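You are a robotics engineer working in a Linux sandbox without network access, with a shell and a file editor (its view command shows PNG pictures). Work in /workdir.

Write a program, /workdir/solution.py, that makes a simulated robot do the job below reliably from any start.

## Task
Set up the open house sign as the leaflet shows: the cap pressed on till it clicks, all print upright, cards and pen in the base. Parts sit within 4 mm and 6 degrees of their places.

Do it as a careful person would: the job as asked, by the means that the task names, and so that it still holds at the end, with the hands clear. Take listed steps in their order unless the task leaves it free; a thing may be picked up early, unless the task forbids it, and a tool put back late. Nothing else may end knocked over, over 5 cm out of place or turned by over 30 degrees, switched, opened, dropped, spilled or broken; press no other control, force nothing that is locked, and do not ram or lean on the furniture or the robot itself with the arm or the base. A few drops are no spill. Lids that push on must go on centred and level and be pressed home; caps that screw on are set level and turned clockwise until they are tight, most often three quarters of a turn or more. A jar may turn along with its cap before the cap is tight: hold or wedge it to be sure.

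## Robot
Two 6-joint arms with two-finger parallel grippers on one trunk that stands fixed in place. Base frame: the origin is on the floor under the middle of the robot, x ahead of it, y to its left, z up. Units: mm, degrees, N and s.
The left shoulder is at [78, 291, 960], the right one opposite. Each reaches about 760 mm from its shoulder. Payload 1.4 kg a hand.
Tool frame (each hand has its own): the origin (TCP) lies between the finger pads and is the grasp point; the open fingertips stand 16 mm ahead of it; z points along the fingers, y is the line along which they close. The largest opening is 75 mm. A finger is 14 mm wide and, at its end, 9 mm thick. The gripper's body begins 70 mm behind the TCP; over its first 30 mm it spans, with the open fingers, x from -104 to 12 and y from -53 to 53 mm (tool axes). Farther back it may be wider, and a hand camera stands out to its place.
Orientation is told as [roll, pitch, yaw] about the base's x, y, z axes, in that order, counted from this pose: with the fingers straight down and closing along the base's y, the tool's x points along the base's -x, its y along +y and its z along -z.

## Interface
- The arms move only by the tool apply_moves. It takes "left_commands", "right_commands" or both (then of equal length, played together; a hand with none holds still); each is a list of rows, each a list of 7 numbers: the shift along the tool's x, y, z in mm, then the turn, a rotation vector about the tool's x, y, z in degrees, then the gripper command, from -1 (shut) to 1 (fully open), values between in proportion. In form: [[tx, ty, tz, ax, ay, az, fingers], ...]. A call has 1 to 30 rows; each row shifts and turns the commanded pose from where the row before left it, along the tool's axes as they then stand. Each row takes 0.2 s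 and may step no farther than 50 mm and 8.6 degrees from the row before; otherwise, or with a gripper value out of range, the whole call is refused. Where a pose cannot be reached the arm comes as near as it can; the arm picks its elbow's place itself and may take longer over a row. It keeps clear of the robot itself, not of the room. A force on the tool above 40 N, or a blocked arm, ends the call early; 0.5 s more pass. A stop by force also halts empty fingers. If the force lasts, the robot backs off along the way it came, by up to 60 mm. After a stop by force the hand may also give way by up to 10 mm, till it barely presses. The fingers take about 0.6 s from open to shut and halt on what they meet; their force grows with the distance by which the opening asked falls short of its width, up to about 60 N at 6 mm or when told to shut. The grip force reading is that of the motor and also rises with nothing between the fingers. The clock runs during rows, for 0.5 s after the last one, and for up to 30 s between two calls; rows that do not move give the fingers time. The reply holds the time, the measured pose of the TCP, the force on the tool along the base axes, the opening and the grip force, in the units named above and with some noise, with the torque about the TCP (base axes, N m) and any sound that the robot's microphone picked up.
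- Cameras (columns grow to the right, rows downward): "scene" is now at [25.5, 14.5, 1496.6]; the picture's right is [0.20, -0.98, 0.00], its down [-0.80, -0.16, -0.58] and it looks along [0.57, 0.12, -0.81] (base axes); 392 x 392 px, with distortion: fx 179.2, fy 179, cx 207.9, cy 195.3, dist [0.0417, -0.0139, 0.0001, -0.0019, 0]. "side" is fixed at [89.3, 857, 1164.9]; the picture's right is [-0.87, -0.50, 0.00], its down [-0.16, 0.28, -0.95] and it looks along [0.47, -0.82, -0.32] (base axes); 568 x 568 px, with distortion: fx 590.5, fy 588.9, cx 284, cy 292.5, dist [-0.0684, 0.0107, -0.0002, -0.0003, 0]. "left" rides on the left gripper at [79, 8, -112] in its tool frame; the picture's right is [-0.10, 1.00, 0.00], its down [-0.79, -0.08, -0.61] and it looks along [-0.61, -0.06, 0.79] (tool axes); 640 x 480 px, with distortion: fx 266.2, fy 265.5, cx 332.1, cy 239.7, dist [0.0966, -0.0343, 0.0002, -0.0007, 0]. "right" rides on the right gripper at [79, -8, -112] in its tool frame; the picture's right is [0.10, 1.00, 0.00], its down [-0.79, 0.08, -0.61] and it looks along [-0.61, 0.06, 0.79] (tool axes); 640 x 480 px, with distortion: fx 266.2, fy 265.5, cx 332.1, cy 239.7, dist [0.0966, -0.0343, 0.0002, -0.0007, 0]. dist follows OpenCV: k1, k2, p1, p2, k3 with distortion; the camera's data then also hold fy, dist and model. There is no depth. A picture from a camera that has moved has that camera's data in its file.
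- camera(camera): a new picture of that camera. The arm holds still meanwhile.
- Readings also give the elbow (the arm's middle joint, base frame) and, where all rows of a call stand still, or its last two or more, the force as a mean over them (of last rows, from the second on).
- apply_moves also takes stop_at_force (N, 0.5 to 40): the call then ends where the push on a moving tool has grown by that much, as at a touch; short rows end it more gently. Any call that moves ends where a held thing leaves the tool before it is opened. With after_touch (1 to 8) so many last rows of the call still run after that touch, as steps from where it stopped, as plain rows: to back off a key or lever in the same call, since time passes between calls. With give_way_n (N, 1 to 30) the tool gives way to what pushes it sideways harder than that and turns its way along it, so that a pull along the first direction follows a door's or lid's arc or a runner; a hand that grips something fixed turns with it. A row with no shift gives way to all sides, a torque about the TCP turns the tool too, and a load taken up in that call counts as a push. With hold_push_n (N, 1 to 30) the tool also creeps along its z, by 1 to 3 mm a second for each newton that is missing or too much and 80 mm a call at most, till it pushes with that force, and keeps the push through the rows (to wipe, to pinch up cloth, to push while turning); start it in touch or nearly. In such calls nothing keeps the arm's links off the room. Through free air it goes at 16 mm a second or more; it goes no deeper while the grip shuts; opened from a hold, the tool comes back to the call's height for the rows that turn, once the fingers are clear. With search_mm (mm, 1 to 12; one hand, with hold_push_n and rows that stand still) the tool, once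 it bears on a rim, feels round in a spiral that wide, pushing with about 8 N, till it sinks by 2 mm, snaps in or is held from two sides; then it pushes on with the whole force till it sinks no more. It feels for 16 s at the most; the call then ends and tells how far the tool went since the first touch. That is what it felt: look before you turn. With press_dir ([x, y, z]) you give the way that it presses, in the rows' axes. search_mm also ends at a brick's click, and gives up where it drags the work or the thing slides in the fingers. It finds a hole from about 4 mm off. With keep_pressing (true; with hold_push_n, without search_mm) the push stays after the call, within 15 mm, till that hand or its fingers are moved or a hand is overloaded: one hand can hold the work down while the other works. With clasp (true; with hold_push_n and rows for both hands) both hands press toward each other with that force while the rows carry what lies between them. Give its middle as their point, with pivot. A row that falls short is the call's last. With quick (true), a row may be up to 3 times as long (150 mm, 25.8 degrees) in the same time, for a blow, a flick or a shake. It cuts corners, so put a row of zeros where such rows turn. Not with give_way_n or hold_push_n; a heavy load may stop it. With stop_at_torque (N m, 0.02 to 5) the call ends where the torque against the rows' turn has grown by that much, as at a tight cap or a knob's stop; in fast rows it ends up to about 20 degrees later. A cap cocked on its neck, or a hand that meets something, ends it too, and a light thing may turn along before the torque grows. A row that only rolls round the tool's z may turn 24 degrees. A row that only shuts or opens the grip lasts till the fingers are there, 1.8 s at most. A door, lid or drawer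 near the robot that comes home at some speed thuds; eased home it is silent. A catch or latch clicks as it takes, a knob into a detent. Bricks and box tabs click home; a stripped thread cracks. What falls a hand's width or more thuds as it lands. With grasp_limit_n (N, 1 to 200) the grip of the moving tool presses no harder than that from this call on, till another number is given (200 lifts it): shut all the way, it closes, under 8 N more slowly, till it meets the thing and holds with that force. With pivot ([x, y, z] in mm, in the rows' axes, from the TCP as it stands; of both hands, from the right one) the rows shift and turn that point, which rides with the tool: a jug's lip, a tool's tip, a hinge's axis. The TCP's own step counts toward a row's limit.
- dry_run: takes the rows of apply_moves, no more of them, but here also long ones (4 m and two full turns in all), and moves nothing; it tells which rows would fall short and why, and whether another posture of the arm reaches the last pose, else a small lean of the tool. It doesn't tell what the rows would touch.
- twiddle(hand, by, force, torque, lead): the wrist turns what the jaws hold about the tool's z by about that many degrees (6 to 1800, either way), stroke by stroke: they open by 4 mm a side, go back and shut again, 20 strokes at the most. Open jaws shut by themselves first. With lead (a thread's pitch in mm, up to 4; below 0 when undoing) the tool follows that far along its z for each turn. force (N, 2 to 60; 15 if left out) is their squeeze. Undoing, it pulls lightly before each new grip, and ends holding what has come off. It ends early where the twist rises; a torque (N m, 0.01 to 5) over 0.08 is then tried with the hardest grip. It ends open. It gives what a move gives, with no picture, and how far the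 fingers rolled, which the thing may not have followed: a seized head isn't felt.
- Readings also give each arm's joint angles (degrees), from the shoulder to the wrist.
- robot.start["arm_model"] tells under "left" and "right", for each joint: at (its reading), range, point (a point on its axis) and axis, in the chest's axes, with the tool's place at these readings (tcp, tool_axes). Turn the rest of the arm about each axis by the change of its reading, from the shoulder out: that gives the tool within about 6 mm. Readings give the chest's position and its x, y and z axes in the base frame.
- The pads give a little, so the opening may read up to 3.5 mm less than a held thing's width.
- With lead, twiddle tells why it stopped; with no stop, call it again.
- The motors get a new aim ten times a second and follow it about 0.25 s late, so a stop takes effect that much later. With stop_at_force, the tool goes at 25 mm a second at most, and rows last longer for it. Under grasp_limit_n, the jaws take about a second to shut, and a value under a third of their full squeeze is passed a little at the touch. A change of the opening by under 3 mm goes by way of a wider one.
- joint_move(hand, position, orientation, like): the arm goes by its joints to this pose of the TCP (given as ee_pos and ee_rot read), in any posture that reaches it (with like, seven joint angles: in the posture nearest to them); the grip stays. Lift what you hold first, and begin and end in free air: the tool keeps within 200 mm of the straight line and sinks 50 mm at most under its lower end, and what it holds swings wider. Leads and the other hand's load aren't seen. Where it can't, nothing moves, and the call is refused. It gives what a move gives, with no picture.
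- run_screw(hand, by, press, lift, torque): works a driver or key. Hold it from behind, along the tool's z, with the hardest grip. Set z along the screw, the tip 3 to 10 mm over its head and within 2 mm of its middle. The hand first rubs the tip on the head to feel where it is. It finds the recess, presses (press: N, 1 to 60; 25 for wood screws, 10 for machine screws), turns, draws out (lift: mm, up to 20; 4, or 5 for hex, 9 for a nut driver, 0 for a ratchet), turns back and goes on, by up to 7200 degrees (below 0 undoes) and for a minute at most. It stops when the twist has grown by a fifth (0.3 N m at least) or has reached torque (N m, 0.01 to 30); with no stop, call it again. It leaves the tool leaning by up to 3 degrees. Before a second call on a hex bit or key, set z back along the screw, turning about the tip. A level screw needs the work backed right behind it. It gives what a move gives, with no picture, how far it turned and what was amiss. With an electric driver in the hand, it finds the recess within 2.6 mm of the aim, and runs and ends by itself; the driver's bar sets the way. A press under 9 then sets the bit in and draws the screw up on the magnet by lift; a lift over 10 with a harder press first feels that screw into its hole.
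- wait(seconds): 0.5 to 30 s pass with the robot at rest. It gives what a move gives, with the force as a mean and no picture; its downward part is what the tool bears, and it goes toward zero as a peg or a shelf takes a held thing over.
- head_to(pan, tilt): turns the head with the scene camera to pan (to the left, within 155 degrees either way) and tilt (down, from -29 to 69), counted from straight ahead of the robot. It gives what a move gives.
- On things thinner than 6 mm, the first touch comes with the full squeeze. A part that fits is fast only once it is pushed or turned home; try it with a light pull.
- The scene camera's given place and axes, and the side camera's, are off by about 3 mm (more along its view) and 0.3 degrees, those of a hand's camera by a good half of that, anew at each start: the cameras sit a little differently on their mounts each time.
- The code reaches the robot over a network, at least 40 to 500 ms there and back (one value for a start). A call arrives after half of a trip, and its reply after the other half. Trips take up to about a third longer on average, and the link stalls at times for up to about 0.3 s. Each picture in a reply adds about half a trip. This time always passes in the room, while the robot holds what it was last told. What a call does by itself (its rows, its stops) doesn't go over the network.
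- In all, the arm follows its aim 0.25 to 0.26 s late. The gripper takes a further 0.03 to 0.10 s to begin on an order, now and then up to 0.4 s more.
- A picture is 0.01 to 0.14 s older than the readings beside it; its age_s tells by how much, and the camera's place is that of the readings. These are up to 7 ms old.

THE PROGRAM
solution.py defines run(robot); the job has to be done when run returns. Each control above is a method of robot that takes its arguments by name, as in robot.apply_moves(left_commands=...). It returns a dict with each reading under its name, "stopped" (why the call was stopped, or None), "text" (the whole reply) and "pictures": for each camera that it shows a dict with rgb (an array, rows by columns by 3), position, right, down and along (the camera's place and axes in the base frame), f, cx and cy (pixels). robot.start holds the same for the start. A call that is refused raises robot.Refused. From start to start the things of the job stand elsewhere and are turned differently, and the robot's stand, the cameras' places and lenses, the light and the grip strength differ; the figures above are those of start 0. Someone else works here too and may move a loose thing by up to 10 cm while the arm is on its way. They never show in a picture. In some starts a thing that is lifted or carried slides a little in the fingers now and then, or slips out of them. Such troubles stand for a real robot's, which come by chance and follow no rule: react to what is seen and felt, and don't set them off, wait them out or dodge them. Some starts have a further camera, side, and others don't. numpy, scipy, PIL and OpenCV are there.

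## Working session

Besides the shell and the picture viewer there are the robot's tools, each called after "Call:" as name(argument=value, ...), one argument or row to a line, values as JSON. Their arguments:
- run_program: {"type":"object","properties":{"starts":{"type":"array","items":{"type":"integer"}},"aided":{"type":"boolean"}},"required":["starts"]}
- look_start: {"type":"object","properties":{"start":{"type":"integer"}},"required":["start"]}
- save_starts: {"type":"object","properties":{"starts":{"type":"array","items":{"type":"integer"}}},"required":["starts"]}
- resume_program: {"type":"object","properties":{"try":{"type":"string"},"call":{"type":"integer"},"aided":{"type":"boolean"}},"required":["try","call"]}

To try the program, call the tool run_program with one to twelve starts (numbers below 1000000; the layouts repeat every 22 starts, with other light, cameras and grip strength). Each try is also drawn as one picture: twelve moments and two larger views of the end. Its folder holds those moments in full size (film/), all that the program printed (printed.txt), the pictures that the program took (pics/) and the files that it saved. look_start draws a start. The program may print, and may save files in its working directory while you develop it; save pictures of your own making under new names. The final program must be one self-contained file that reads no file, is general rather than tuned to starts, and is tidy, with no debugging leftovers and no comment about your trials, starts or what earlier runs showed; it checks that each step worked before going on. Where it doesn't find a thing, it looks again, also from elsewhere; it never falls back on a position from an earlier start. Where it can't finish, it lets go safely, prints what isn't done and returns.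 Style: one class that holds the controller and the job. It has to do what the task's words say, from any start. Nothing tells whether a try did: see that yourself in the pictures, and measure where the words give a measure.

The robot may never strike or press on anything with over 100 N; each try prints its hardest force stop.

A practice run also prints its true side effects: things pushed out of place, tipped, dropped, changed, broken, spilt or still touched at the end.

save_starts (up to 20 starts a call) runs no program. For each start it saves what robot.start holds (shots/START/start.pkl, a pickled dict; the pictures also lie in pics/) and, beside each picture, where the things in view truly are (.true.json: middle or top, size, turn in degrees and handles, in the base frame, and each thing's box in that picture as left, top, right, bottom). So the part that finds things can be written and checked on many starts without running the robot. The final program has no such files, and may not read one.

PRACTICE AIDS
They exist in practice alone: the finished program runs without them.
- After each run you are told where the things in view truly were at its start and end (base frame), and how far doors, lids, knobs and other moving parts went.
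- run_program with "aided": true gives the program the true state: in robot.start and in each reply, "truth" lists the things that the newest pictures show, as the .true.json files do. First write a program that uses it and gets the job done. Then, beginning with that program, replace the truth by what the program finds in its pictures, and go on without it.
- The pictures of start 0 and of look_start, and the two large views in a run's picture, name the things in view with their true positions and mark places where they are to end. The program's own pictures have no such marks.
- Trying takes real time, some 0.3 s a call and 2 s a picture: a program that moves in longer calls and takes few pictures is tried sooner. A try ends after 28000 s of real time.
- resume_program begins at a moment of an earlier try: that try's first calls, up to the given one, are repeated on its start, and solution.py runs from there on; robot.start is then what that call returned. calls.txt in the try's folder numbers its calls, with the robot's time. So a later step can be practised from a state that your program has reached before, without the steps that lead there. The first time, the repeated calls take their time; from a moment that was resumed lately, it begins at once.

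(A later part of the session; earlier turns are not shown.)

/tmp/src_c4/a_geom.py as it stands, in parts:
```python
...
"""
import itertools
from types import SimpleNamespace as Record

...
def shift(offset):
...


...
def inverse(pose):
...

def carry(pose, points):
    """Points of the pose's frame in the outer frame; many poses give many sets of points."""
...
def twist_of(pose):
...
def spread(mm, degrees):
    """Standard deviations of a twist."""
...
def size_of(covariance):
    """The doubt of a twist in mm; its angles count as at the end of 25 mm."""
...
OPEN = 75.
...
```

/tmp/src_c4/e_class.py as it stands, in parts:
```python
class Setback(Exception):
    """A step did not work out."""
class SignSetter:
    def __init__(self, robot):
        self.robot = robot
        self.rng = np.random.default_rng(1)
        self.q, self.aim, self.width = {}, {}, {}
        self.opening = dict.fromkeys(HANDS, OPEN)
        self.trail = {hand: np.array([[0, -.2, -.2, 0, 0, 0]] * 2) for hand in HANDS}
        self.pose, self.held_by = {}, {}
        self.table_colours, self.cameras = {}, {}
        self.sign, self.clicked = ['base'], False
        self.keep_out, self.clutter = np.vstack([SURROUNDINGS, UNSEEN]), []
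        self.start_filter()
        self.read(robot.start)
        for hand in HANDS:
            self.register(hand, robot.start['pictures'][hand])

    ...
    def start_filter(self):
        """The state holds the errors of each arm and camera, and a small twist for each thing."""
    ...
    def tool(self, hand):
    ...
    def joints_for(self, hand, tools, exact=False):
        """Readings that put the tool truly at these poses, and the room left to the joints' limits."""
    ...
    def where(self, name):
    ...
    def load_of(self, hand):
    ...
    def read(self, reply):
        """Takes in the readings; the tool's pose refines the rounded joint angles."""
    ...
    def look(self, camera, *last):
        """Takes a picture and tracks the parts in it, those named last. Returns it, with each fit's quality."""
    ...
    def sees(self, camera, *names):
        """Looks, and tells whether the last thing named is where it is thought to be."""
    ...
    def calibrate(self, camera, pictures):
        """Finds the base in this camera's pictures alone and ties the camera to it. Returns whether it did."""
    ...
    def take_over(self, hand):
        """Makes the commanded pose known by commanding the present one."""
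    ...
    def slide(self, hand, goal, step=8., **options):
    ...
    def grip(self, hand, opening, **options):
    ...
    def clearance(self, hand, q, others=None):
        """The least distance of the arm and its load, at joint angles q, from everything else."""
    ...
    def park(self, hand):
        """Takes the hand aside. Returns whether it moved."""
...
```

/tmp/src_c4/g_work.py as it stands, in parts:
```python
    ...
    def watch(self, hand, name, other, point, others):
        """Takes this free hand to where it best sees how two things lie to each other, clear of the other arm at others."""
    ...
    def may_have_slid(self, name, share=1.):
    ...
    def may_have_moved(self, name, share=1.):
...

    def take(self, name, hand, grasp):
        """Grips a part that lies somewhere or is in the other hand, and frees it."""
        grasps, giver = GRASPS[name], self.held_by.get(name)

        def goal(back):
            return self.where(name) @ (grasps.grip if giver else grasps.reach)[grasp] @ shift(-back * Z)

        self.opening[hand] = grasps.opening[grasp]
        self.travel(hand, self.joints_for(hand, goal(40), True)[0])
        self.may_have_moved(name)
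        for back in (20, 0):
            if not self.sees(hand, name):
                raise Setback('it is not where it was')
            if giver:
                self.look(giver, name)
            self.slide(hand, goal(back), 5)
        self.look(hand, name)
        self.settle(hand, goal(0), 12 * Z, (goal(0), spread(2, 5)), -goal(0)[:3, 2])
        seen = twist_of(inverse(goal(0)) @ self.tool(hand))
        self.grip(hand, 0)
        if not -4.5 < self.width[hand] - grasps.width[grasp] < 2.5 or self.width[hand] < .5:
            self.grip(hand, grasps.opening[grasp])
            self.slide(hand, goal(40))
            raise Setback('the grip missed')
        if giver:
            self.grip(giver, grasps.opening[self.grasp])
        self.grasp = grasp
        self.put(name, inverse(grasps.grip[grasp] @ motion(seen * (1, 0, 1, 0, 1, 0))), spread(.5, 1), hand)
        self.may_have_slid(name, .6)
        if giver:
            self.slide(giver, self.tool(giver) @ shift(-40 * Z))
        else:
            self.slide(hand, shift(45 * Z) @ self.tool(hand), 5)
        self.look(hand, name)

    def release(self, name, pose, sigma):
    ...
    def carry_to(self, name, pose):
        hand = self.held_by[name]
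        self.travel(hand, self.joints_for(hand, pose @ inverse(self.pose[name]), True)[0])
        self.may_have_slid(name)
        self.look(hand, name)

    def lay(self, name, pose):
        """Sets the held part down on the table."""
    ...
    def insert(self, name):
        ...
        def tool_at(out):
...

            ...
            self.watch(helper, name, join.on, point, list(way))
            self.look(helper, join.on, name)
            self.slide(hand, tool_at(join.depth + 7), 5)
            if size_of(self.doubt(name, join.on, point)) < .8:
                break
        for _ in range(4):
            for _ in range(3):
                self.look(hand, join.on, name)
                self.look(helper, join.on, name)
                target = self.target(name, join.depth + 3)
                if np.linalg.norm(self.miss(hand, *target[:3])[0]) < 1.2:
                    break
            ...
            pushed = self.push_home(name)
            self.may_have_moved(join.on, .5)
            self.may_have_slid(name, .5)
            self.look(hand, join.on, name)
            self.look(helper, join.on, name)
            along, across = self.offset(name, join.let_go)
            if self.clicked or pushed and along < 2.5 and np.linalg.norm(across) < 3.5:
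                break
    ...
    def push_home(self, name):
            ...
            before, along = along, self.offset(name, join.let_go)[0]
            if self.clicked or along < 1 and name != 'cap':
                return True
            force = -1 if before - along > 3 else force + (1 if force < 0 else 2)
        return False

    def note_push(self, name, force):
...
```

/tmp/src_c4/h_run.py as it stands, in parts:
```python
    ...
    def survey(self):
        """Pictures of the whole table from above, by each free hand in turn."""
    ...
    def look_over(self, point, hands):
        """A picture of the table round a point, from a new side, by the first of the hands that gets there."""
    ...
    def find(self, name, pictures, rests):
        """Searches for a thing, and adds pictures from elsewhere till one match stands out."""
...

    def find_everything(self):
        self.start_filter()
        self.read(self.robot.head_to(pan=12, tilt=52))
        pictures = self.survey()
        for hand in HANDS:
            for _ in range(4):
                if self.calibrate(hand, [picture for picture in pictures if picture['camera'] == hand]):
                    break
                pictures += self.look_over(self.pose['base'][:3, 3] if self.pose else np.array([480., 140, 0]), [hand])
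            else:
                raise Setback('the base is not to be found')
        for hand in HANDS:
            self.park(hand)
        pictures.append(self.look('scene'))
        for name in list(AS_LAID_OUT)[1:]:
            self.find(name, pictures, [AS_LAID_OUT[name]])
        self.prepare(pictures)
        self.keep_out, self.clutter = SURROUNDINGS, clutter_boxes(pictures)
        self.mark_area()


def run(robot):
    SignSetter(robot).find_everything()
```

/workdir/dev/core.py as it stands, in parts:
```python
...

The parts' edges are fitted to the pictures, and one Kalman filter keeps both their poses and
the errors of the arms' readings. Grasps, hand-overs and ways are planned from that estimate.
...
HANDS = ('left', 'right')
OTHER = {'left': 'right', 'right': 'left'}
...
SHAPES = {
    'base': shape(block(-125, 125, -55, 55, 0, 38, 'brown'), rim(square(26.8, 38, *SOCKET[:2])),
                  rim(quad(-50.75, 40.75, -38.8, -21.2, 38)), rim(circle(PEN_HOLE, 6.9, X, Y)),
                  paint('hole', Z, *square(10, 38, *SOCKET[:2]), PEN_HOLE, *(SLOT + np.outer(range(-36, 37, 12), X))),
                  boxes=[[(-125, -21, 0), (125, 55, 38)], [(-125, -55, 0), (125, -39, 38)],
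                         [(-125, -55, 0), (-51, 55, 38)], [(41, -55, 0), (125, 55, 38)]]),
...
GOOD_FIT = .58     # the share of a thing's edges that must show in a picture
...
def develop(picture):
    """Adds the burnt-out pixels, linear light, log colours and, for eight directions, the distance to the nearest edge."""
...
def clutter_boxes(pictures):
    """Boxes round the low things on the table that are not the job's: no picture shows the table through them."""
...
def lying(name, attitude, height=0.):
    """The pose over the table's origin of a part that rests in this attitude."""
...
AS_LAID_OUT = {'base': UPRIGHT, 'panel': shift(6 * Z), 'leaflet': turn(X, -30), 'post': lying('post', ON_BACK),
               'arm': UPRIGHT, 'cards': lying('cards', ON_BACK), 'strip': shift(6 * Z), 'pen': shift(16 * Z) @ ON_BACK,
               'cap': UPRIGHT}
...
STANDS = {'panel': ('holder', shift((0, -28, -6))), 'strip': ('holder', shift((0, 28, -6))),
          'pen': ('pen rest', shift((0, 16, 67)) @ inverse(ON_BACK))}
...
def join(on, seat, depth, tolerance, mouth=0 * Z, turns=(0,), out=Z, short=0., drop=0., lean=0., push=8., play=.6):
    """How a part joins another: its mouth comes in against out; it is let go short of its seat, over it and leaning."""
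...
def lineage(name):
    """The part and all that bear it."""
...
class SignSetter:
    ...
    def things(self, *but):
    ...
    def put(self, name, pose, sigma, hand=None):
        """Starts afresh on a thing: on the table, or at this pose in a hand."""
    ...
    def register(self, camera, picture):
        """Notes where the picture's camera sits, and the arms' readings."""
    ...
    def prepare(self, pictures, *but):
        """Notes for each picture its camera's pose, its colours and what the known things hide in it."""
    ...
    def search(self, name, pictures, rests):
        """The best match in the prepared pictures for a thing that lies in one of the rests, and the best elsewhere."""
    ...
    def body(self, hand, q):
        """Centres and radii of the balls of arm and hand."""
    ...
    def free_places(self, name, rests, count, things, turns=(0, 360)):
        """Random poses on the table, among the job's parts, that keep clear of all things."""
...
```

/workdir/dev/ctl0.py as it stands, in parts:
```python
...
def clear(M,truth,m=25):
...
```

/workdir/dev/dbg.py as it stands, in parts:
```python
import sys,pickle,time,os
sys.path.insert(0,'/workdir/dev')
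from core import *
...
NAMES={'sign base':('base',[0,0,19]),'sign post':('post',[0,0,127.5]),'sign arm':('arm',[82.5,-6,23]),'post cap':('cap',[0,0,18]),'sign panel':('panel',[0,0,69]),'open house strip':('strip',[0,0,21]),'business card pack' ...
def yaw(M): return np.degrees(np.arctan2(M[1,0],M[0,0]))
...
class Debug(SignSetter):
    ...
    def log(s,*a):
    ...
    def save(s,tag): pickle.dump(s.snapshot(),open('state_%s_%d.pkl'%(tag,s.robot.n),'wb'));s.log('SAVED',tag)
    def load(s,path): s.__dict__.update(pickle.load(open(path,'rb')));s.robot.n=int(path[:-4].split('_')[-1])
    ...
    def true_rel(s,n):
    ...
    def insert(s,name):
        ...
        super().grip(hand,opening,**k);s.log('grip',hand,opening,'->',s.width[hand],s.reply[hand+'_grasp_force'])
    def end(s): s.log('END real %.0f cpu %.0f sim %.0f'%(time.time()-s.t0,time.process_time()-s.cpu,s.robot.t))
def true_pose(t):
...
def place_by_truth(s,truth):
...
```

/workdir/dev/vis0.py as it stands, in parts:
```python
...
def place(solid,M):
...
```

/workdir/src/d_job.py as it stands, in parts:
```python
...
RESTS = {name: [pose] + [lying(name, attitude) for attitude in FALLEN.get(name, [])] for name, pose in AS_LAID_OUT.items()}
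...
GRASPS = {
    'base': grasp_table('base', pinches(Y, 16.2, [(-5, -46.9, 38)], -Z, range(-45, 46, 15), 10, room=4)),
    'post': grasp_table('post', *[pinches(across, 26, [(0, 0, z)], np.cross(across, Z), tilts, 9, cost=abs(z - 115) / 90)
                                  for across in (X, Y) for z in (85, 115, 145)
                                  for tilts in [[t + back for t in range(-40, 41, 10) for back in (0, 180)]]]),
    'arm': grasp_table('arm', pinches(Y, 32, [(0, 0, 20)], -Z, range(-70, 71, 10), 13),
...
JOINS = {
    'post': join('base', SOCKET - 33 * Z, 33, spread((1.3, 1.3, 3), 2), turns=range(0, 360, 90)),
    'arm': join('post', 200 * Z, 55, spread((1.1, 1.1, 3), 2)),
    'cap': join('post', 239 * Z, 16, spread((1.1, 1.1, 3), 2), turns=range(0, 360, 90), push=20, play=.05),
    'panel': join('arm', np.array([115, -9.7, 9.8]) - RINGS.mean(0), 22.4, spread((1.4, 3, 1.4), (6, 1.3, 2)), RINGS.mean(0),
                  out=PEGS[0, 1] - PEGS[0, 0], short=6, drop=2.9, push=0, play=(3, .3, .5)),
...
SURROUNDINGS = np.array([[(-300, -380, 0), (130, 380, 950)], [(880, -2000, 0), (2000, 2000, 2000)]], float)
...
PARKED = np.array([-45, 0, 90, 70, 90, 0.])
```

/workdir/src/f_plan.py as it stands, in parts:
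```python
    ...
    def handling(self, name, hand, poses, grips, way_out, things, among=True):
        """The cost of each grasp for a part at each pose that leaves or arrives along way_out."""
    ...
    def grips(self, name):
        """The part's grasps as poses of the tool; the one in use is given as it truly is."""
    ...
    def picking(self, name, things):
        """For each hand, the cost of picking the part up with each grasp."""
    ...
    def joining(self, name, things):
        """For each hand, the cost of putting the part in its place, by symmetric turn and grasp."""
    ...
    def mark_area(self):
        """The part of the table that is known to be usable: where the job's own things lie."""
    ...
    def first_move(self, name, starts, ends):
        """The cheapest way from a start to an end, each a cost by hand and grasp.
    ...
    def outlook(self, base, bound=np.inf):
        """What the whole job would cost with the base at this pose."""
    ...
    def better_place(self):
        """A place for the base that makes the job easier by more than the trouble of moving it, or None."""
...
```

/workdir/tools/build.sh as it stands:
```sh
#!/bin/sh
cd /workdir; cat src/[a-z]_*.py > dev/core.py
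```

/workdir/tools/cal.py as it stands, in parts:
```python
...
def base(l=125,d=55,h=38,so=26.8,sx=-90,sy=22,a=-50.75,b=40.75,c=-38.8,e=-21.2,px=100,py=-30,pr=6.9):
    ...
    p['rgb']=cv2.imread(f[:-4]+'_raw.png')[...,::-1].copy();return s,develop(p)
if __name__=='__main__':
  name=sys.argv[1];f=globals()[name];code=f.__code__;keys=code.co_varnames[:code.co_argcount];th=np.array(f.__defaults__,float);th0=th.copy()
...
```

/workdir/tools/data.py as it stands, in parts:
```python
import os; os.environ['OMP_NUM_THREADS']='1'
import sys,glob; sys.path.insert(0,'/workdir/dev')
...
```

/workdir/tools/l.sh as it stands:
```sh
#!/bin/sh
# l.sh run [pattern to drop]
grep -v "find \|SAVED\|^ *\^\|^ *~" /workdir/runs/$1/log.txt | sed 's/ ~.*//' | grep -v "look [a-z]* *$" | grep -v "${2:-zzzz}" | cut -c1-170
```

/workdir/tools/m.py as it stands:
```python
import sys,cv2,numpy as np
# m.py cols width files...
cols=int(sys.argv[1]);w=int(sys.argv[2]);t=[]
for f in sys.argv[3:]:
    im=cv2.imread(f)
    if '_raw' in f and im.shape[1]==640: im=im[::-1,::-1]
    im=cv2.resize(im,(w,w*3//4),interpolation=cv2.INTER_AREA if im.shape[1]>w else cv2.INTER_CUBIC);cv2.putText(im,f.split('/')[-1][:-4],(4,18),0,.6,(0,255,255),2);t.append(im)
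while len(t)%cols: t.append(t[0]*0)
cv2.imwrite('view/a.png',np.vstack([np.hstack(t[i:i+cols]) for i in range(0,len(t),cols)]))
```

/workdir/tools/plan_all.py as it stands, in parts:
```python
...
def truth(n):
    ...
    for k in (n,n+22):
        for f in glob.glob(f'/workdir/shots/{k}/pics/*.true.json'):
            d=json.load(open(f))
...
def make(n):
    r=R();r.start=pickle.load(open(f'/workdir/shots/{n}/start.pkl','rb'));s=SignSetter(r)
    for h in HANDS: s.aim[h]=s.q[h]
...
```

```bash
cd /workdir; grep -c "better_place" src/f_plan.py; grep -c FALLEN src/d_job.py; cat > tools/plan3.py <<'EOF'
import os; os.environ['OMP_NUM_THREADS']='1'
import sys,glob;sys.path.insert(0,'/workdir/dev')
from dbg import *
import json
def truth(n):
    out={}
    for k in (n,n+22):
        for f in glob.glob(f'/workdir/shots/{k}/pics/*.true.json'):
            d=json.load(open(f))
            for t in (d if isinstance(d,list) else d.get('things',d)): out.setdefault(t['name'],t)
        if len([1 for x in out if x in NAMES])==8: break
    return out
def make(n):
    st=pickle.load(open(f'/workdir/shots/{n}/start.pkl','rb'));s=SignSetter(Record(start=st))
    f='/workdir/runs/022_start%d/found.pkl'%(88+n if n>11 else 110+n)
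    if os.path.exists(f): s.put('leaflet',pickle.load(open(f,'rb'))['pose']['leaflet'],0)
    else:
        P=[develop(s.register('scene',st['pictures']['scene']))];s.prepare(P);s.put('leaflet',s.search('leaflet',P,RESTS['leaflet'])[0].pose,0)
    for h in HANDS: s.aim[h]=s.q[h]=PARKED
    place_by_truth(s,truth(n).values());s.keep_out=SURROUNDINGS
    s.mark_area();return s
def chain_of(s,name,ends_of):
    txt='';starts=s.picking(name,s.things())
    try:
        for k in range(5):
            h,g,m=s.first_move(name,starts,ends_of());txt+=h[0]+str(g)
            if m is None: break
            if m[1] is None: txt+='T';s.pose[name]=m[0];starts=s.picking(name,s.things())
            else: txt+='H';starts={k:np.full(len(GRASPS[name].grip),np.inf) for k in HANDS};starts[OTHER[h]][m[1]]=0
    except Setback: txt+='FAIL'
    return txt
if __name__=='__main__':
  for n in map(int,sys.argv[1:]):
    s=make(n);t=time.time();b=s.pose['base'];c0=s.outlook(b);p=s.better_place()
    out='%d L%s %s %d %.0f'%(n,s.pose['leaflet'][:2,3].round(),b[:2,3].round(),yaw(b),c0)
    if p is not None:
        out+=' -> %s %d %.0f '%(p[:2,3].round(),yaw(p),s.outlook(p))+chain_of(s,'base',lambda:{h:s.handling('base',h,p[None],s.grips('base'),45*Z,s.things('base'))[0] for h in HANDS});s.pose['base']=p
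    out+=' (%.0fs)'%(time.time()-t);t=time.time()
    for name,j in JOINS.items():
        out+=' %s %s'%(name[:3],chain_of(s,name,lambda:{h:c.min(0) for h,c in s.joining(name,s.things(name)).items()}));s.pose[name]=s.pose[j.on]@j.seat
    print(out,'(%.0fs)'%(time.time()-t),flush=True)
EOF
sh tools/build.sh; (python3 tools/plan3.py 0 1 2 3 4 5 6 7 8 9 10 > /tmp/p1 2>&1 & python3 tools/plan3.py 11 12 13 14 15 16 17 18 19 20 21 > /tmp/p2 2>&1; wait); cat /tmp/p1 /tmp/p2 | cut -c1-200
```

```text
1
2
0 L[698. -82.] [569. 104.] -88 inf -> [572.  89.] -69 37 l1 (13s) pos l48 arm l4 cap l2 pan r19 str l6 car r16Hl24 pen r5 (2s)
1 L[672.  55.] [447. 206.] 17 32 (2s) pos l9 arm l8 cap l28 pan r7 str l70 car r5Hl46 pen r25 (2s)
2 L[619. 255.] [394. 176.] -6 35 (12s) pos l61Hr162 arm l6 cap l19 pan r7 str l69 car r5Hl46 pen r5 (10s)
3 L[156. 785.] [517. 172.] 175 63 -> [506. 110.] -44 29 l7Tl2 (51s) pos l44 arm l6 cap l45 pan r7 str l6 car r16Hl40 pen r5 (2s)
4 L[686. 180.] [427. 219.] -177 61 -> [425. 241.] -44 33 l7Tl4 (12s) pos l13 arm l6 cap l21 pan r21 str l122 car r19Hl24 pen r5 (2s)
5 L[718.  32.] [571. 182.] -149 inf -> [535. 138.] -15 37 FAIL (9s) pos l59Hr162 arm l10 cap l23 pan r9 str l13 car r14Hl24 pen r5 (7s)
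6 L[480.  85.] [555.  35.] 57 inf (1s) pos FAIL arm FAIL cap l2 pan FAIL str r31Hl150Hr6 car FAIL pen FAIL (59s)
7 L[694. 245.] [414. 217.] 54 inf -> [521. 229.] -31 31 l2 (23s) pos l44 arm l6 cap l23 pan r11 str l20 car r19Hl40 pen r25 (1s)
8 L[671. 133.] [463. 206.] -152 43 -> [522. 193.] -40 28 l7Tl4 (13s) pos l44 arm l4 cap l30 pan r9 str l12 car r17Hl24 pen r5 (1s)
9 L[453. 105.] [506.  53.] 111 inf (2s) pos FAIL arm FAIL cap l49 pan FAIL str FAIL car FAIL pen FAIL (47s)
10 L[675.  77.] [513.  95.] -93 inf -> [502. -14.] -121 33 r9 (32s) pos l13 arm r31 cap l2 pan r15 str r102 car r14Hl24 pen r5 (1s)
11 L[709. 118.] [432. 212.] -147 45 -> [482. 221.] -25 30 l5Tl2 (19s) pos l40 arm l6 cap l23 pan r9 str l19 car r17Hl24 pen r25 (2s)
12 L[744. -63.] [537.  47.] -89 inf -> [469. -19.] -63 38 l1 (40s) pos l13 arm l8 cap l47 pan r19 str r153Hl12 car r17Hl24 pen r25 (6s)
13 L[751.  94.] [490. 204.] 33 inf -> [556. 215.] -30 39 l1 (22s) pos l13 arm l6 cap l28 pan r9 str l12 car r19Hl24 pen r13Hl84 (4s)
14 L[694. 222.] [531. 176.] -23 52 -> [506. 191.] -149 33 l2Tl7 (15s) pos l48 arm l31 cap l23 pan l17 str r159 car l12Hr20Hl71 pen r25 (9s)
15 L[594. 189.] [420. 218.] -146 37 -> [426. 199.] -42 28 l5Tl4 (32s) pos l40 arm l4 cap l28 pan r19 str l70 car r14Hl24 pen r5 (2s)
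16 L[632.  -9.] [450. 149.] -12 34 (11s) pos l59Hr158 arm l6 cap l30 pan r7 str l12 car r14Hl24 pen r5 (7s)
17 L[707.  74.] [568.  58.] -83 inf -> [434.  38.] -81 32 l1 (27s) pos l44 arm l6 cap l23 pan r17 str r108 car r14Hl24 pen r5 (1s)
18 L[793. 123.] [556.  99.] 141 inf -> [440.  99.] -81 43 l9Tr9 (25s) pos l31Hr132 arm l4 cap l2 pan r19 str r150 car r14Hl24 pen r25 (7s)
19 L[721. 120.] [514. 136.] -11 44 (9s) pos l59Hr158 arm l4 cap l2 pan r7 str l20 car r14Hl24 pen r17Hl86 (8s)
20 L[632.  84.] [460. 196.] -174 54 -> [438. 135.] -133 37 l7 (35s) pos l13 arm l22 cap l18 pan l5 str r102 car r9Hl71 pen r3 (1s)
21 L[670. 159.] [467. 180.] 11 42 -> [451. 217.] -119 32 l4 (32s) pos l44 arm l20 cap l18 pan l19 str r108 car l2Hr71 pen r5 (1s)
```

```bash
cd /workdir; python3 - <<'EOF'
def sub(f,a,b,n=1):
    s=open(f).read(); assert s.count(a)>=1,(f,a); open(f,'w').write(s.replace(a,b,n))
h='src/h_run.py'
s=open(h).read()
s=s[:s.index("    def find_everything(self):")]+'''    def find_everything(self):
        """Ties the cameras together by the base, then finds the other things."""
        self.pose.clear()
        self.start_filter()
        self.read(self.robot.head_to(pan=12, tilt=52))
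        pictures = self.survey()
        for hand in HANDS:
            for _ in range(4):
                if self.calibrate(hand, [picture for picture in pictures if picture['camera'] == hand]):
                    break
                pictures += self.look_over(self.pose['base'][:3, 3] if self.pose else np.array([480., 140, 0]), [hand])
            else:
                raise Setback('the base is not to be found')
        for hand in HANDS:
            self.park(hand)
        pictures.append(self.look('scene'))
        for name in list(AS_LAID_OUT)[1:]:
            self.find(name, pictures, RESTS.get(name, [AS_LAID_OUT[name]])[:1])
        self.prepare(pictures)
        self.mark_area()
        self.keep_out = SURROUNDINGS
        self.clutter = [(low, high) for low, high in clutter_boxes(pictures) if ((low + high)[:2] / 2 > self.area[0]).all()]

    def forget(self, name):
        """Gives up what is known of a thing and of those that it bears."""
        for each in list(self.pose):
            if each == name or each in self.sign and name in lineage(each):
                self.pose.pop(each)
                self.held_by.pop(each, None)
        self.sign = [each for each in self.sign if each in self.pose or each == 'base']

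    def find_again(self, name, pictures):
        """Searches for a part that is gone; the sign goes along with its base."""
        borne = {each: inverse(self.pose[name]) @ self.pose[each] for each in self.sign[1:]} if name == 'base' else {}
        self.forget(name)
        self.find(name, pictures, RESTS[name])
        for each, pose in borne.items():
            self.put(each, self.pose[name] @ pose, spread(2, 1))
            self.sign.append(each)

    def shows(self, name):
        """Goes to look at a part from near by. Returns whether it is where it is thought to be."""
        point = carry(self.where(name), SHAPES[name].centre)
        for hand in sorted(HANDS, key=lambda hand: np.linalg.norm(self.tool(hand)[:3, 3] - point)) * 2:
            self.may_have_moved(name, .5)
            if not self.load_of(hand):
                self.watch(hand, name, 'base' if name != 'base' else 'leaflet', point, None)
            if self.sees(hand, name):
                return True
        return False

    def take_stock(self):
        """After a setback: sees what the hands still hold, and finds whatever is no longer where it was."""
        for name, hand in list(self.held_by.items()):
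            if not self.grips_it(hand, name, self.grasp):
                self.forget(name)
        for hand in HANDS:
            if not self.load_of(hand):
                self.withdraw(hand)
        for name in list(self.held_by):
            if self.mishaps[name] % 2 == 0 or not self.shows(name):
                self.set_aside(name)
        pictures = self.survey()
        for name in GRASPS:
            best = max([picture['quality'].get(name, 0) for picture in pictures] + [0])
            if name not in self.pose or best <= GOOD_FIT and (best or name == self.at_hand) and not self.shows(name):
                self.find_again(name, pictures)

    # ------------------------------------------------------------ the job

    def withdraw(self, hand):
        """Opens the hand a little and draws it back, if it is close to something."""
        self.grip(hand, min(self.width[hand] + 12, OPEN))
        if self.clearance(hand, self.q[hand]) < 15:
            tools = np.array([self.tool(hand) @ shift(-35 * Z), shift(35 * Z) @ self.tool(hand)])
            q, room = self.joints_for(hand, tools)
            self.slide(hand, tools[np.where(room > 0, self.clearance(hand, q), -99).argmax()], 5)

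    def set_aside(self, name):
        """Lays a held part on a free spot of the table: in one of its rests, or else as it is held."""
        hand, things = self.held_by[name], self.things(name)
        as_held = lying(name, shift(-self.where(name)[:3, 3]) @ self.where(name))
        for rests in (RESTS[name][name in STANDS:], [as_held]):
            places = self.free_places(name, rests, 300, things)
            cost = self.handling(name, hand, places, self.grips(name), 45 * Z, things,
                                 np.arange(len(self.grips(name))) == self.grasp)[:, self.grasp]
            if np.isfinite(cost).any():
                return self.lay(name, places[cost.argmin()])

    def work(self):
        """Does what is still to do."""
        if self.area is None:
            self.find_everything()
        if self.sign == ['base'] and self.held_by.keys() <= {'base'}:
            self.at_hand, place = 'base', self.better_place()
            if place is not None:
                self.bring('base', place)
        for name in JOINS:
            if name not in self.sign:
                self.at_hand = name
                self.bring(name)
        for name in JOINS:
            self.at_hand = name
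            self.check(name)
        self.at_hand = None

    def run(self):
        for hand in HANDS:
            self.take_over(hand)
        for attempt in range(16):
            try:
                if attempt and self.area is not None:
                    self.take_stock()
                self.work()
                break
            except (Setback, self.robot.Refused) as setback:
                print('Setback with the %s: %s.' % (self.at_hand, setback))
                self.note_setback(setback)
                self.mishaps[self.at_hand] += 1
        self.finish()

    def note_setback(self, setback):
        pass

    def finish(self):
        """Lets go of everything, takes the hands aside and tells what is not done."""
        for hand in HANDS:
            with contextlib.suppress(Setback, self.robot.Refused):
                if self.load_of(hand):
                    self.set_aside(self.load_of(hand))
                self.withdraw(hand)
                self.park(hand)
        missing = [name for name in JOINS if name not in self.sign or name == self.at_hand]
        print('Not in place: %s.' % ', '.join(missing) if missing else 'The sign is set up.')


def run(robot):
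    SignSetter(robot).run()
'''
open(h,'w').write(s)
sub('src/a_geom.py',"import itertools\n","import collections\nimport contextlib\nimport itertools\n")
e='src/e_class.py'
sub(e,"        self.sign, self.clicked = ['base'], False\n","        self.sign, self.clicked = ['base'], False\n        self.area = self.at_hand = self.grasp = None\n        self.mishaps = collections.Counter()\n")
g='src/g_work.py'
sub(g,"""    def take(self, name, hand, grasp):""","""    def grips_it(self, hand, name, grasp):
        \"\"\"Whether the fingers' opening is that of this grasp.\"\"\"
        return self.width[hand] > .5 and -4.5 < self.width[hand] - GRASPS[name].width[grasp] < 2.5

    def confirm(self, name, *cameras):
        \"\"\"Makes sure by sight of where a part is; if it has shifted, it is sought round there.\"\"\"
        for share in (0, 2, 3):
            self.may_have_moved(name, share)
            qualities = [self.look(camera, name)['quality'][name] for camera in cameras]
            if max(qualities) > GOOD_FIT or max(qualities) == 0:
                return
        raise Setback('it is not where it was')

    def take(self, name, hand, grasp):""")
sub(g,"""        for back in (20, 0):
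            if not self.sees(hand, name):
                raise Setback('it is not where it was')
            if giver:
                self.look(giver, name)
            self.slide(hand, goal(back), 5)
""","""        for back in (20, 0):
            self.confirm(name, *filter(None, (hand, giver)))
            self.slide(hand, goal(back), 5)
""")
sub(g,"if not -4.5 < self.width[hand] - grasps.width[grasp] < 2.5 or self.width[hand] < .5:","if not self.grips_it(hand, name, grasp):")
sub(g,"""            self.slide(hand, shift(45 * Z) @ self.tool(hand), 5)
        self.look(hand, name)
""","""            self.slide(hand, shift(45 * Z) @ self.tool(hand), 5)
        self.confirm(name, hand)
""")
sub(g,"""        self.may_have_slid(name)
        self.look(hand, name)

    def lay""","""        self.may_have_slid(name)
        self.confirm(name, hand)

    def lay""")
sub(g,"""            self.look(helper, join.on, name)
            self.slide(hand, tool_at(join.depth + 7), 5)
            if size_of(self.doubt(name, join.on, point)) < .8:
                break
        for _ in range(4):
""","""            self.look(helper, join.on, name)
            doubt = size_of(self.doubt(name, join.on, point))
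            if doubt < 3:
                self.slide(hand, tool_at(join.depth + 7), 5)
            if doubt < join.tolerance[0] * .7:
                break
        if doubt > 3:
            raise Setback('its place is not to be seen')
        for _ in range(4):
""")
sub(g,"""            self.may_have_moved(join.on, .5)
        else:
            raise Setback('it does not go in')
""","""            self.may_have_moved(join.on, .5)
        else:
            self.slide(hand, tool_at(join.depth + 25), 5)
            raise Setback('it does not go in')
""")
sub(g,"""        self.look(hand, name)
        self.look(helper, name)

    def target""","""        if not any([self.sees(camera, name) for camera in (hand, helper)]):
            self.check(name)

    def check(self, name):
        \"\"\"Makes sure that a part of the sign sits in its place.\"\"\"
        if not self.shows(name):
            raise Setback('it is not in its place')

    def target""")
sub(g,"            if self.clicked or along < 1 and name != 'cap':\n                return True\n            force = -1 if before - along > 3 else force + (1 if force < 0 else 2)\n        return False\n",
"            if self.clicked or along < 1 and name != 'cap':\n                return True\n            force = -1 if before - along > 3 else force + (1 if force < 0 else 2)\n        return along < 1\n")
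d='dev/dbg.py'
sub(d,"    def end(s):","""    def note_setback(s,e):
        import traceback
        s.log('SETBACK',s.at_hand,e,[f.name for f in traceback.extract_tb(e.__traceback__)][1:]);s.save('setback')
    def note_track(s,n,Q): s.log('tracked',n,' '.join('%.2f'%q for q in Q))
    def find_everything(s):
        super().find_everything();s.log('FOUND',*[n[:3]+s.versus_any(n) for n in GRASPS],np.array(s.clutter).round().tolist());s.save('found')
    def versus_any(s,n):
        t=s.robot.truth.get(n)
        return str((carry(s.where(n),[v[1] for v in NAMES.values() if v[0]==n][0])-t['centre']).round()) if t else ''
    def better_place(s):
        p=super().better_place();s.log('PLACE',s.pose['base'][:2,3],round(yaw(s.pose['base'])),'%.0f'%s.outlook(s.pose['base']),*((p[:2,3],round(yaw(p)),'%.0f'%s.outlook(p)) if p is not None else ()));return p
    def bring(s,name,place=None):
        super().bring(name,place);s.log('DONE',name,'real %.0f sim %.0f'%(time.time()-s.t0,s.robot.t));s.save('done_'+name)
    def check(s,name):
        super().check(name);j=JOINS[name];s.log('CHECK',name,s.true_rel(name),twist_of(inverse(s.where(j.on)@j.seat)@s.where(name))/spread(1,1))
    def end(s):""")
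EOF
sh tools/build.sh; cat > dev/sol_full.py <<'EOF'
import os; os.environ['OMP_NUM_THREADS']='1'
import sys,traceback; sys.path.insert(0,'/workdir/dev')
from dbg import *
def run(robot):
    s=Debug(robot)
    try: s.run()
    except Exception: s.log(traceback.format_exc())
    finally: s.end()
EOF
cp dev/sol_full.py solution.py
cat > tools/s.sh <<'EOF'
#!/bin/sh
# short summary of runs
for r in "$@"; do echo "== $r"; grep -a "FOUND\|PLACE\|TAKE\|LAY\|SETBACK\|inserted\|CHECK\|REPLY\|END\|Error\|File \|DONE" /workdir/runs/$r/log.txt | grep -v "heard: snap" | cut -c1-210 | tail -${N:-60}; done
EOF
python3 -c "
import sys;sys.path.insert(0,'dev')
from dbg import *
for n in RESTS: print(n,len(RESTS[n]),len(GRASPS[n].grip) if n in GRASPS else '')"
```

```text
base 1 10
panel 2 24
leaflet 1 
post 1 184
arm 4 32
cards 3 74
strip 2 168
pen 2 90
cap 3 52
```

Call:
run_program(
  starts=[8],
  aided=true,
)

```text
start 8: the program ran to its end; ended at 503 s after 181 calls; force stops 0; side effects: sign base is still touched; sign base does not stay where it was left; picture: runs/023_start8/film.png
truly, at the start (base frame, mm): sign base middle [463.0, 206.0, 759.0], turned -152.0 degrees; sign post middle [433.0, 368.0, 753.0], turned -84.0 degrees; sign arm middle [542.0, 443.0, 763.0], turned 2.0 degrees; sign panel middle [576.0, -27.0, 815.0], turned -68.0 degrees; open house strip middle [524.0, -48.0, 767.0], turned -68.0 degrees; business card pack middle [376.0, 24.0, 748.0], turned -92.0 degrees; pen middle [345.0, -147.0, 756.0], turned -122.0 degrees; post cap middle [345.0, 514.0, 758.0], turned 39.0 degrees; pen rest middle [345.0, -147.0, 747.0], turned -122.0 degrees; slotted holder middle [550.0, -38.0, 749.0], turned -68.0 degrees
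truly, at the end (base frame, mm): sign base middle [441.0, 223.0, 805.0], turned -23.0 degrees; sign post middle [433.0, 368.0, 753.0], turned -84.0 degrees; sign arm middle [542.0, 443.0, 763.0], turned 2.0 degrees; sign panel middle [576.0, -27.0, 815.0], turned -68.0 degrees; open house strip middle [524.0, -48.0, 767.0], turned -68.0 degrees; business card pack middle [376.0, 24.0, 748.0], turned -92.0 degrees; pen middle [345.0, -147.0, 756.0], turned -122.0 degrees; post cap middle [345.0, 514.0, 758.0], turned 39.0 degrees; slotted holder middle [550.0, -38.0, 749.0], turned -68.0 degrees; pen rest middle [345.0, -147.0, 747.0], turned -122.0 degrees; leaflet middle [768.0, 118.0, 873.0], turned -98.0 degrees
Setback with the base: None.
Setback with the base: None.
Setback with the base: None.
Setback with the base: None.
Setback with the base: it found no way there; nothing moved.
Setback with the base: None.
Setback with the base: the way is out of reach.
Setback with the base: the way is out of reach.
Setback with the base: the way is out of reach.
Setback with the base: the way is out of reach.
Setback with the base: the way is out of reach.
Setback with the base: the way is out of reach.
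Setback with the base: the way is out of reach.
Setback with the base: the way is out of reach.
Setback with the base: the way is out of reach.
Setback with the base: the way is out of reach.
Not in place: post, arm, cap, panel, strip, cards, pen.
```

```bash
cd /workdir; sh tools/l.sh 023_start8 "tracked" | head -90 | cut -c1-220; sed -n '95,125p' runs/023_start8/calls.txt | cut -c1-150
```

```text
[23] FOUND bas[-2.  1.  0.] pos[-3.  1.  0.] arm[-1.  1. -0.] cap[-2.  2.  0.] pan[-2.  0.  0.] str[-2. -0. -0.] car[-3.  1. -0.] pen[-4.  1.  0.] [[[484.0, 660.0, 740.0]
[23] PLACE [460.7 207. ] -153 43 [524.2 214.2] -32 28
[23] TAKE base left 5
[25] look left base 0.89[-2.6  0.8  0.3]
[27] look left base 0.84[-2.5  0.9  0.2]
[29] look left base 0.80[-2.6  0.8  0.3]
[30] grip left 0 -> 15.7 49.8
[32] look left base 1.00[-2.9  1.4  2. ]
[32] in hand [-1.2  0.4  0.1  2.3  0.8  0.1] width 15.7 lag [-0.2 -4.5 -1.8  1.9 -1.9 -0.5]
[32] LAY base [572.1 218.9 740. ] -101
[33] REPLY apply_moves stopped in row 8 (left hand): the held thing left the tool; the commanded pose is now the measured one ['stopped in row 8 (left hand): the held thi
[34] SETBACK base None ['work', 'bring', 'bring', 'lay', 'lay', 'carry_to', 'travel', 'glide', 'drive']
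[35] grip left 12.3 -> 12.2 0.0
[36] grip right 75.0 -> 74.9 0.0
[53] PLACE [484.7 209.3] -140 42 [449.5 196. ] -43 29
[53] TAKE base left 5
[55] look left base 0.87[-2.3  1.5 -0. ]
[57] look left base 0.86[-2.4  1.4 -0. ]
[59] look left base 0.84[-2.3  1.3 -0. ]
[60] grip left 0 -> 15.8 50.2
[62] look left base 0.80[-3.1  1.3  0.8]
[62] in hand [-0.2  0.4 -0.8  1.3 -0.3 -0.3] width 15.8 lag [ 0.4 -4.3 -2.7  2.  -1.7 -0.8]
[62] LAY base [472.6 201.7 740. ] -106
[64] look left base 0.91[-2.6 -0.   1.6]
[67] grip left 24.2 -> 24.0 0.6
[69] look left base 0.93[-2.3  1.2  0.1]
[69] TAKE base left 4
[72] look left base 0.82[-1.9  1.2  0.1]
[74] look left base 0.78[-1.8  1.1  0.1]
[76] look left base 0.78[-1.9  1.   0.1]
[77] grip left 0 -> 15.8 50.1
[79] look left base 0.78[-1.9  1.6  0.1]
[79] in hand [ 0.9  1.  -1.9 -0.   0.1  0.1] width 15.8 lag [ 0.4 -4.  -2.3 -0.5  0.5  0.5]
[79] LAY base [449.5 196.  740. ] -43
[81] look left base 0.74[-2.7  1.3  0.1]
[82] REPLY apply_moves None ['left hand out of reach, approached as far as the arm can: row 9 (row 9: the arm would meet the other arm; short by 4.0 mm and 0.0 degrees)']
[83] SETBACK base None ['work', 'bring', 'bring', 'lay', 'lay', 'slide', 'drive']
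[84] grip right 75.0 -> 74.9 0.1
[84] LAY base [470.1 210.2 740. ] -84
[87] look left base 0.78[-1.4  1.1 -0.2]
[90] grip left 24.2 -> 23.8 0.5
[92] look left base 0.83[-1.6  0.7  0. ]
[110] PLACE [471.1 210.7] -84 inf [507.1 202.9] -37 28
[110] TAKE base left 2
[112] look left base 0.99[-1.4  0.3 -0.1]
[114] look left base 0.95[-1.5  0.3 -0.1]
[115] REPLY apply_moves None ['left hand out of reach, approached as far as the arm can: row 3 (row 3: the arm would meet the other arm; short by 5.0 mm and 2.0 degrees)'
[116] SETBACK base None ['work', 'bring', 'bring', 'take', 'take', 'slide', 'drive']
[117] grip left 35.7 -> 35.8 0.0
[119] grip right 75.0 -> 74.9 0.0
[138] PLACE [471.  210.7] -84 inf [464.  210.3] -31 29
[138] TAKE base left 2
[140] look left base 0.98[-1.7  0.5 -0.2]
[142] look left base 0.96[-1.7  0.4 -0.2]
[144] look left base 0.92[-1.7  0.5 -0.2]
[145] grip left 0 -> 15.7 49.9
[147] look left base 0.90[-1.1  1.7  0.3]
[147] in hand [ 0.5  0.7  1.  -0.3 -0.4  0.1] width 15.7 lag [ 0.4 -4.  -2.8 -0.4  0.8  0.1]
[147] LAY base [464.  210.3 740. ] -31
[149] REPLY apply_moves None ['left hand out of reach, approached as far as the arm can: row 8 (row 8: the arm would meet the other arm; short by 2.0 mm and 4.0 degrees)'
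[150] SETBACK base None ['work', 'bring', 'bring', 'lay', 'lay', 'carry_to', 'travel', 'glide', 'drive']
[151] grip right 75.0 -> 74.9 0.0
[151] LAY base [426.4 220.8 740. ] -23
[152] REPLY apply_moves None ['left hand out of reach, approached as far as the arm can: row 6 (row 6: the arm would meet the other arm; short by 3.0 mm and 4.0 degrees)'
[153] SETBACK base it found no way there; nothing moved ['take_stock', 'set_aside', 'lay', 'lay', 'carry_to', 'travel', 'glide', 'drive', 'follow', 'send', 'take_over', '
[154] grip right 75.0 -> 74.9 0.1
[155] look left base 0.81[-2.4  0.8  2. ]
[166] look left base 0.72[-3.8  0.3  3.7]
[166] PLACE [ 6.5 46.1] -180 inf [465.1 200.3] -37 29
[166] LAY base [465.1 200.3 740. ] -37
[167] REPLY apply_moves None ['left hand out of reach, approached as far as the arm can: row 24 (row 24: the arm would meet the other arm; short by 6.0 mm and 1.0 degrees
[168] SETBACK base None ['work', 'bring', 'bring', 'lay', 'lay', 'carry_to', 'travel', 'glide', 'drive']
[169] grip right 75.0 -> 74.9 0.1
[169] SETBACK base the way is out of reach ['take_stock', 'withdraw', 'slide', 'line']
[170] grip right 75.0 -> 74.9 0.0
[170] SETBACK base the way is out of reach ['take_stock', 'withdraw', 'slide', 'line']
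[171] grip right 75.0 -> 74.9 0.0
[171] SETBACK base the way is out of reach ['take_stock', 'withdraw', 'slide', 'line']
[172] grip right 75.0 -> 74.9 0.0
[172] SETBACK base the way is out of reach ['take_stock', 'withdraw', 'slide', 'line']
[173] grip right 75.0 -> 74.9 0.1
[173] SETBACK base the way is out of reach ['take_stock', 'withdraw', 'slide', 'line']
[174] grip right 75.0 -> 74.9 0.1
[174] SETBACK base the way is out of reach ['take_stock', 'withdraw', 'slide', 'line']
[175] grip right 75.0 -> 74.9 0.0
[175] SETBACK base the way is out of reach ['take_stock', 'withdraw', 'slide', 'line']
[176] grip right 75.0 -> 74.9 0.0
[176] SETBACK base the way is out of reach ['take_stock', 'withdraw', 'slide', 'line']
[177] grip right 75.0 -> 74.9 0.2
[177] SETBACK base the way is out of reach ['take_stock', 'withdraw', 'slide', 'line']
95 255.9 s camera
96 259.4 s apply_moves
97 259.6 s camera
98 263.9 s apply_moves
99 264.1 s camera
100 267.5 s apply_moves
101 267.7 s camera
102 270.9 s apply_moves
103 275.0 s apply_moves
104 275.2 s camera
105 279.0 s apply_moves
106 279.2 s camera
107 283.8 s apply_moves
108 284.0 s camera
109 287.7 s apply_moves
110 287.9 s camera
111 320.6 s apply_moves
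112 320.9 s camera
113 323.7 s apply_moves
114 323.9 s camera
115 326.0 s apply_moves
116 326.8 s joint_move
117 328.1 s apply_moves
118 330.8 s apply_moves
119 332.0 s apply_moves
120 338.7 s apply_moves
121 339.5 s apply_moves
122 346.0 s apply_moves
123 346.2 s camera
124 349.6 s apply_moves
125 349.8 s camera
```

View /workdir/runs/023_start8/film.png

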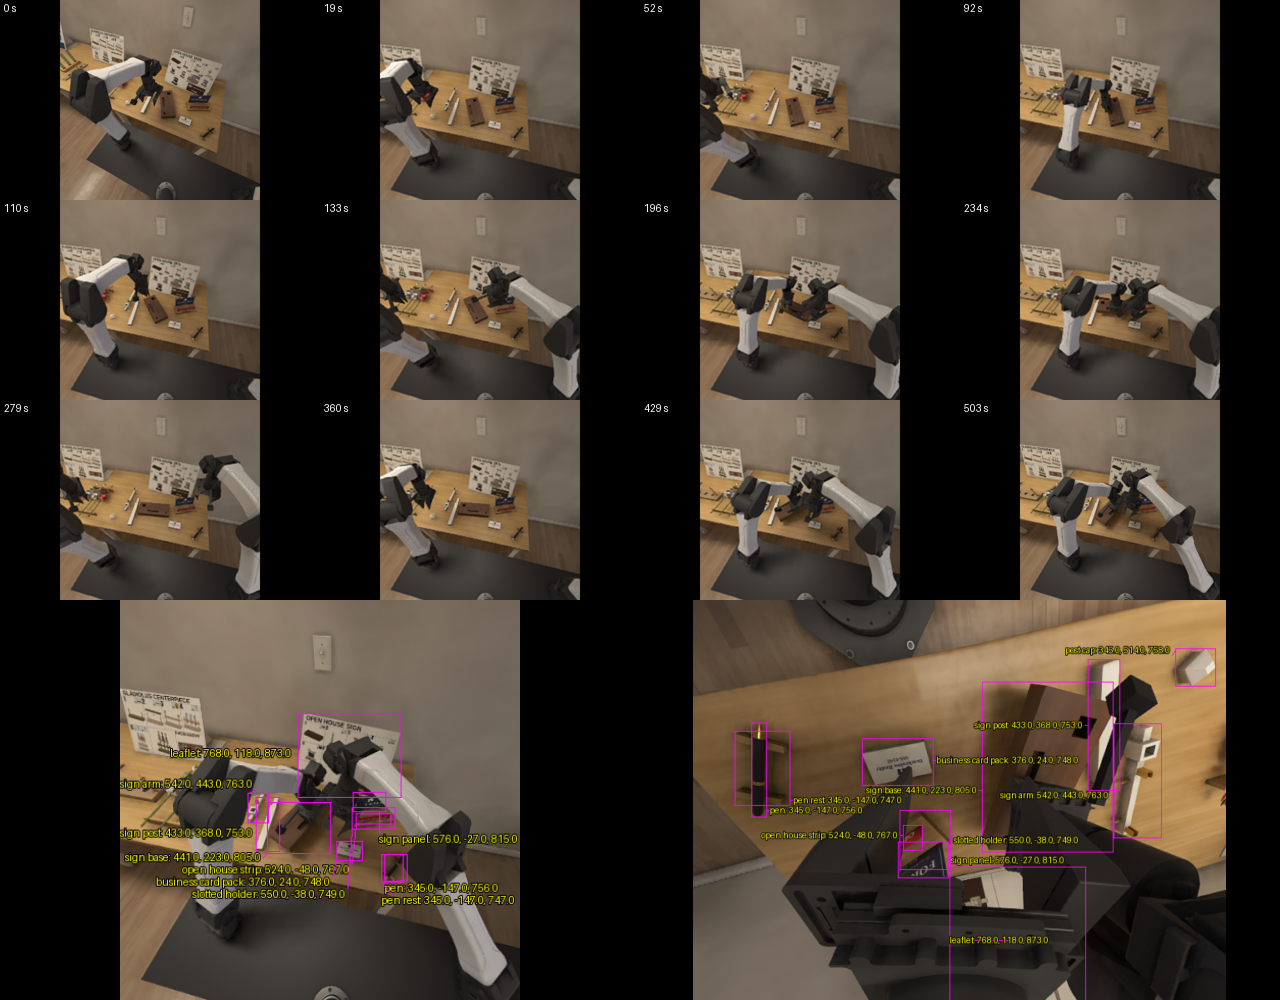

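```bash
cd /workdir; cat > /tmp/t.py <<'EOF'
import sys,glob;sys.path.insert(0,'dev')
from dbg import *
st=pickle.load(open('shots/0/start.pkl','rb'))
for n in (83,116,150,153,168,169):
    s=SignSetter(Record(start=st));s.__dict__.update(pickle.load(open('runs/023_start8/state_setback_%d.pkl'%n,'rb')))
    a,ra,_=s.body('left',s.q['left']);b,rb,_=s.body('right',s.q['right'])
    d=np.linalg.norm(a[:,None]-b,axis=-1)-ra[:,None]-rb;i,j=np.unravel_index(d.argmin(),d.shape)
    print(n,s.q['left'],s.q['right'],'gap %.0f'%d.min(),i,j,len(ra),carry(inverse(s.tool('left')),a[i]),carry(inverse(s.tool('right')),b[j]),carry(inverse(s.tool('left')),b[j]),carry(inverse(s.tool('right')),a[i]))
print(st['arm_model']['left'].keys() if isinstance(st['arm_model']['left'],dict) else type(st['arm_model']['left']))
EOF
python3 /tmp/t.py; grep -a "REPLY" runs/023_start8/log.txt | cut -c1-420; python3 tools/m.py 3 420 runs/023_start8/ov/0{29,32,38}.png
```

```text
83 [ 23.5  42.2  87.2  51.4  89.5 -20.6] [47.  27.9 76.9 57.3 81.2 91. ] gap 21 50 22 51 [ -44.    -0.5 -165.8] [-28.   45.5 -18. ] [ -27.2  -81.4 -180.1] [-48.  119.5  16.1]
116 [ 13.4  31.8 105.3  37.8  76.4 -71.7] [50.4 48.4 36.6 84.1 78.4 71.6] gap 28 49 27 51 [ -61.5   -6.8 -238. ] [-40.   51.5 -50. ] [-135.5  -58.7 -211.1] [-51.6 144.5 -39.1]
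150 [ 16.5  29.6  99.5  40.7  80.5 -42.5] [48.9 36.6 55.5 73.7 79.4 58. ] gap 35 49 28 51 [ -52.9  -10.4 -238.8] [-70.   51.5 -52. ] [-103.6  -83.9 -191.9] [-86.7 150.8 -58.1]
153 [ 17.7  28.1 103.3  37.2  84.2 -28.2] [48.9 36.6 55.6 73.6 79.4 58. ] gap 26 49 28 51 [ -48.    -8.  -239.5] [-70.   51.5 -52. ] [ -88.2  -81.8 -203.2] [-75.5 142.8 -53.2]
168 [ 17.2  24.7 102.   34.6  87.9 -15.7] [46.9 50.2 35.5 85.8 76.3 62.5] gap 11 50 28 51 [ -44.    -0.1 -165.9] [-70.   51.5 -52. ] [ -75.4  -72.6 -154. ] [-58.8 129.2 -37.2]
169 [ 17.2  24.7 102.1  34.8  87.8 -15.6] [46.9 50.2 35.5 85.8 76.3 62.5] gap 11 50 28 51 [ -44.    -0.1 -165.9] [-70.   51.5 -52. ] [ -75.8  -72.5 -154.5] [-58.7 129.  -36.5]
dict_keys(['at', 'range', 'point', 'axis', 'slides', 'tcp', 'tool_axes'])
[33] REPLY apply_moves stopped in row 8 (left hand): the held thing left the tool; the commanded pose is now the measured one ['stopped in row 8 (left hand): the held thing left the tool; the commanded pose is now the measured one'] None
[82] REPLY apply_moves None ['left hand out of reach, approached as far as the arm can: row 9 (row 9: the arm would meet the other arm; short by 4.0 mm and 0.0 degrees)'] None
[115] REPLY apply_moves None ['left hand out of reach, approached as far as the arm can: row 3 (row 3: the arm would meet the other arm; short by 5.0 mm and 2.0 degrees)'] None
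[149] REPLY apply_moves None ['left hand out of reach, approached as far as the arm can: row 8 (row 8: the arm would meet the other arm; short by 2.0 mm and 4.0 degrees)'] None
[152] REPLY apply_moves None ['left hand out of reach, approached as far as the arm can: row 6 (row 6: the arm would meet the other arm; short by 3.0 mm and 4.0 degrees)'] None
[167] REPLY apply_moves None ['left hand out of reach, approached as far as the arm can: row 24 (row 24: the arm would meet the other arm; short by 6.0 mm and 1.0 degrees)'] None
[179] REPLY apply_moves None ['left hand out of reach, approached as far as the arm can: row 4 (row 4: the arm would meet the other arm; short by 4.0 mm and 1.0 degrees)'] None
```

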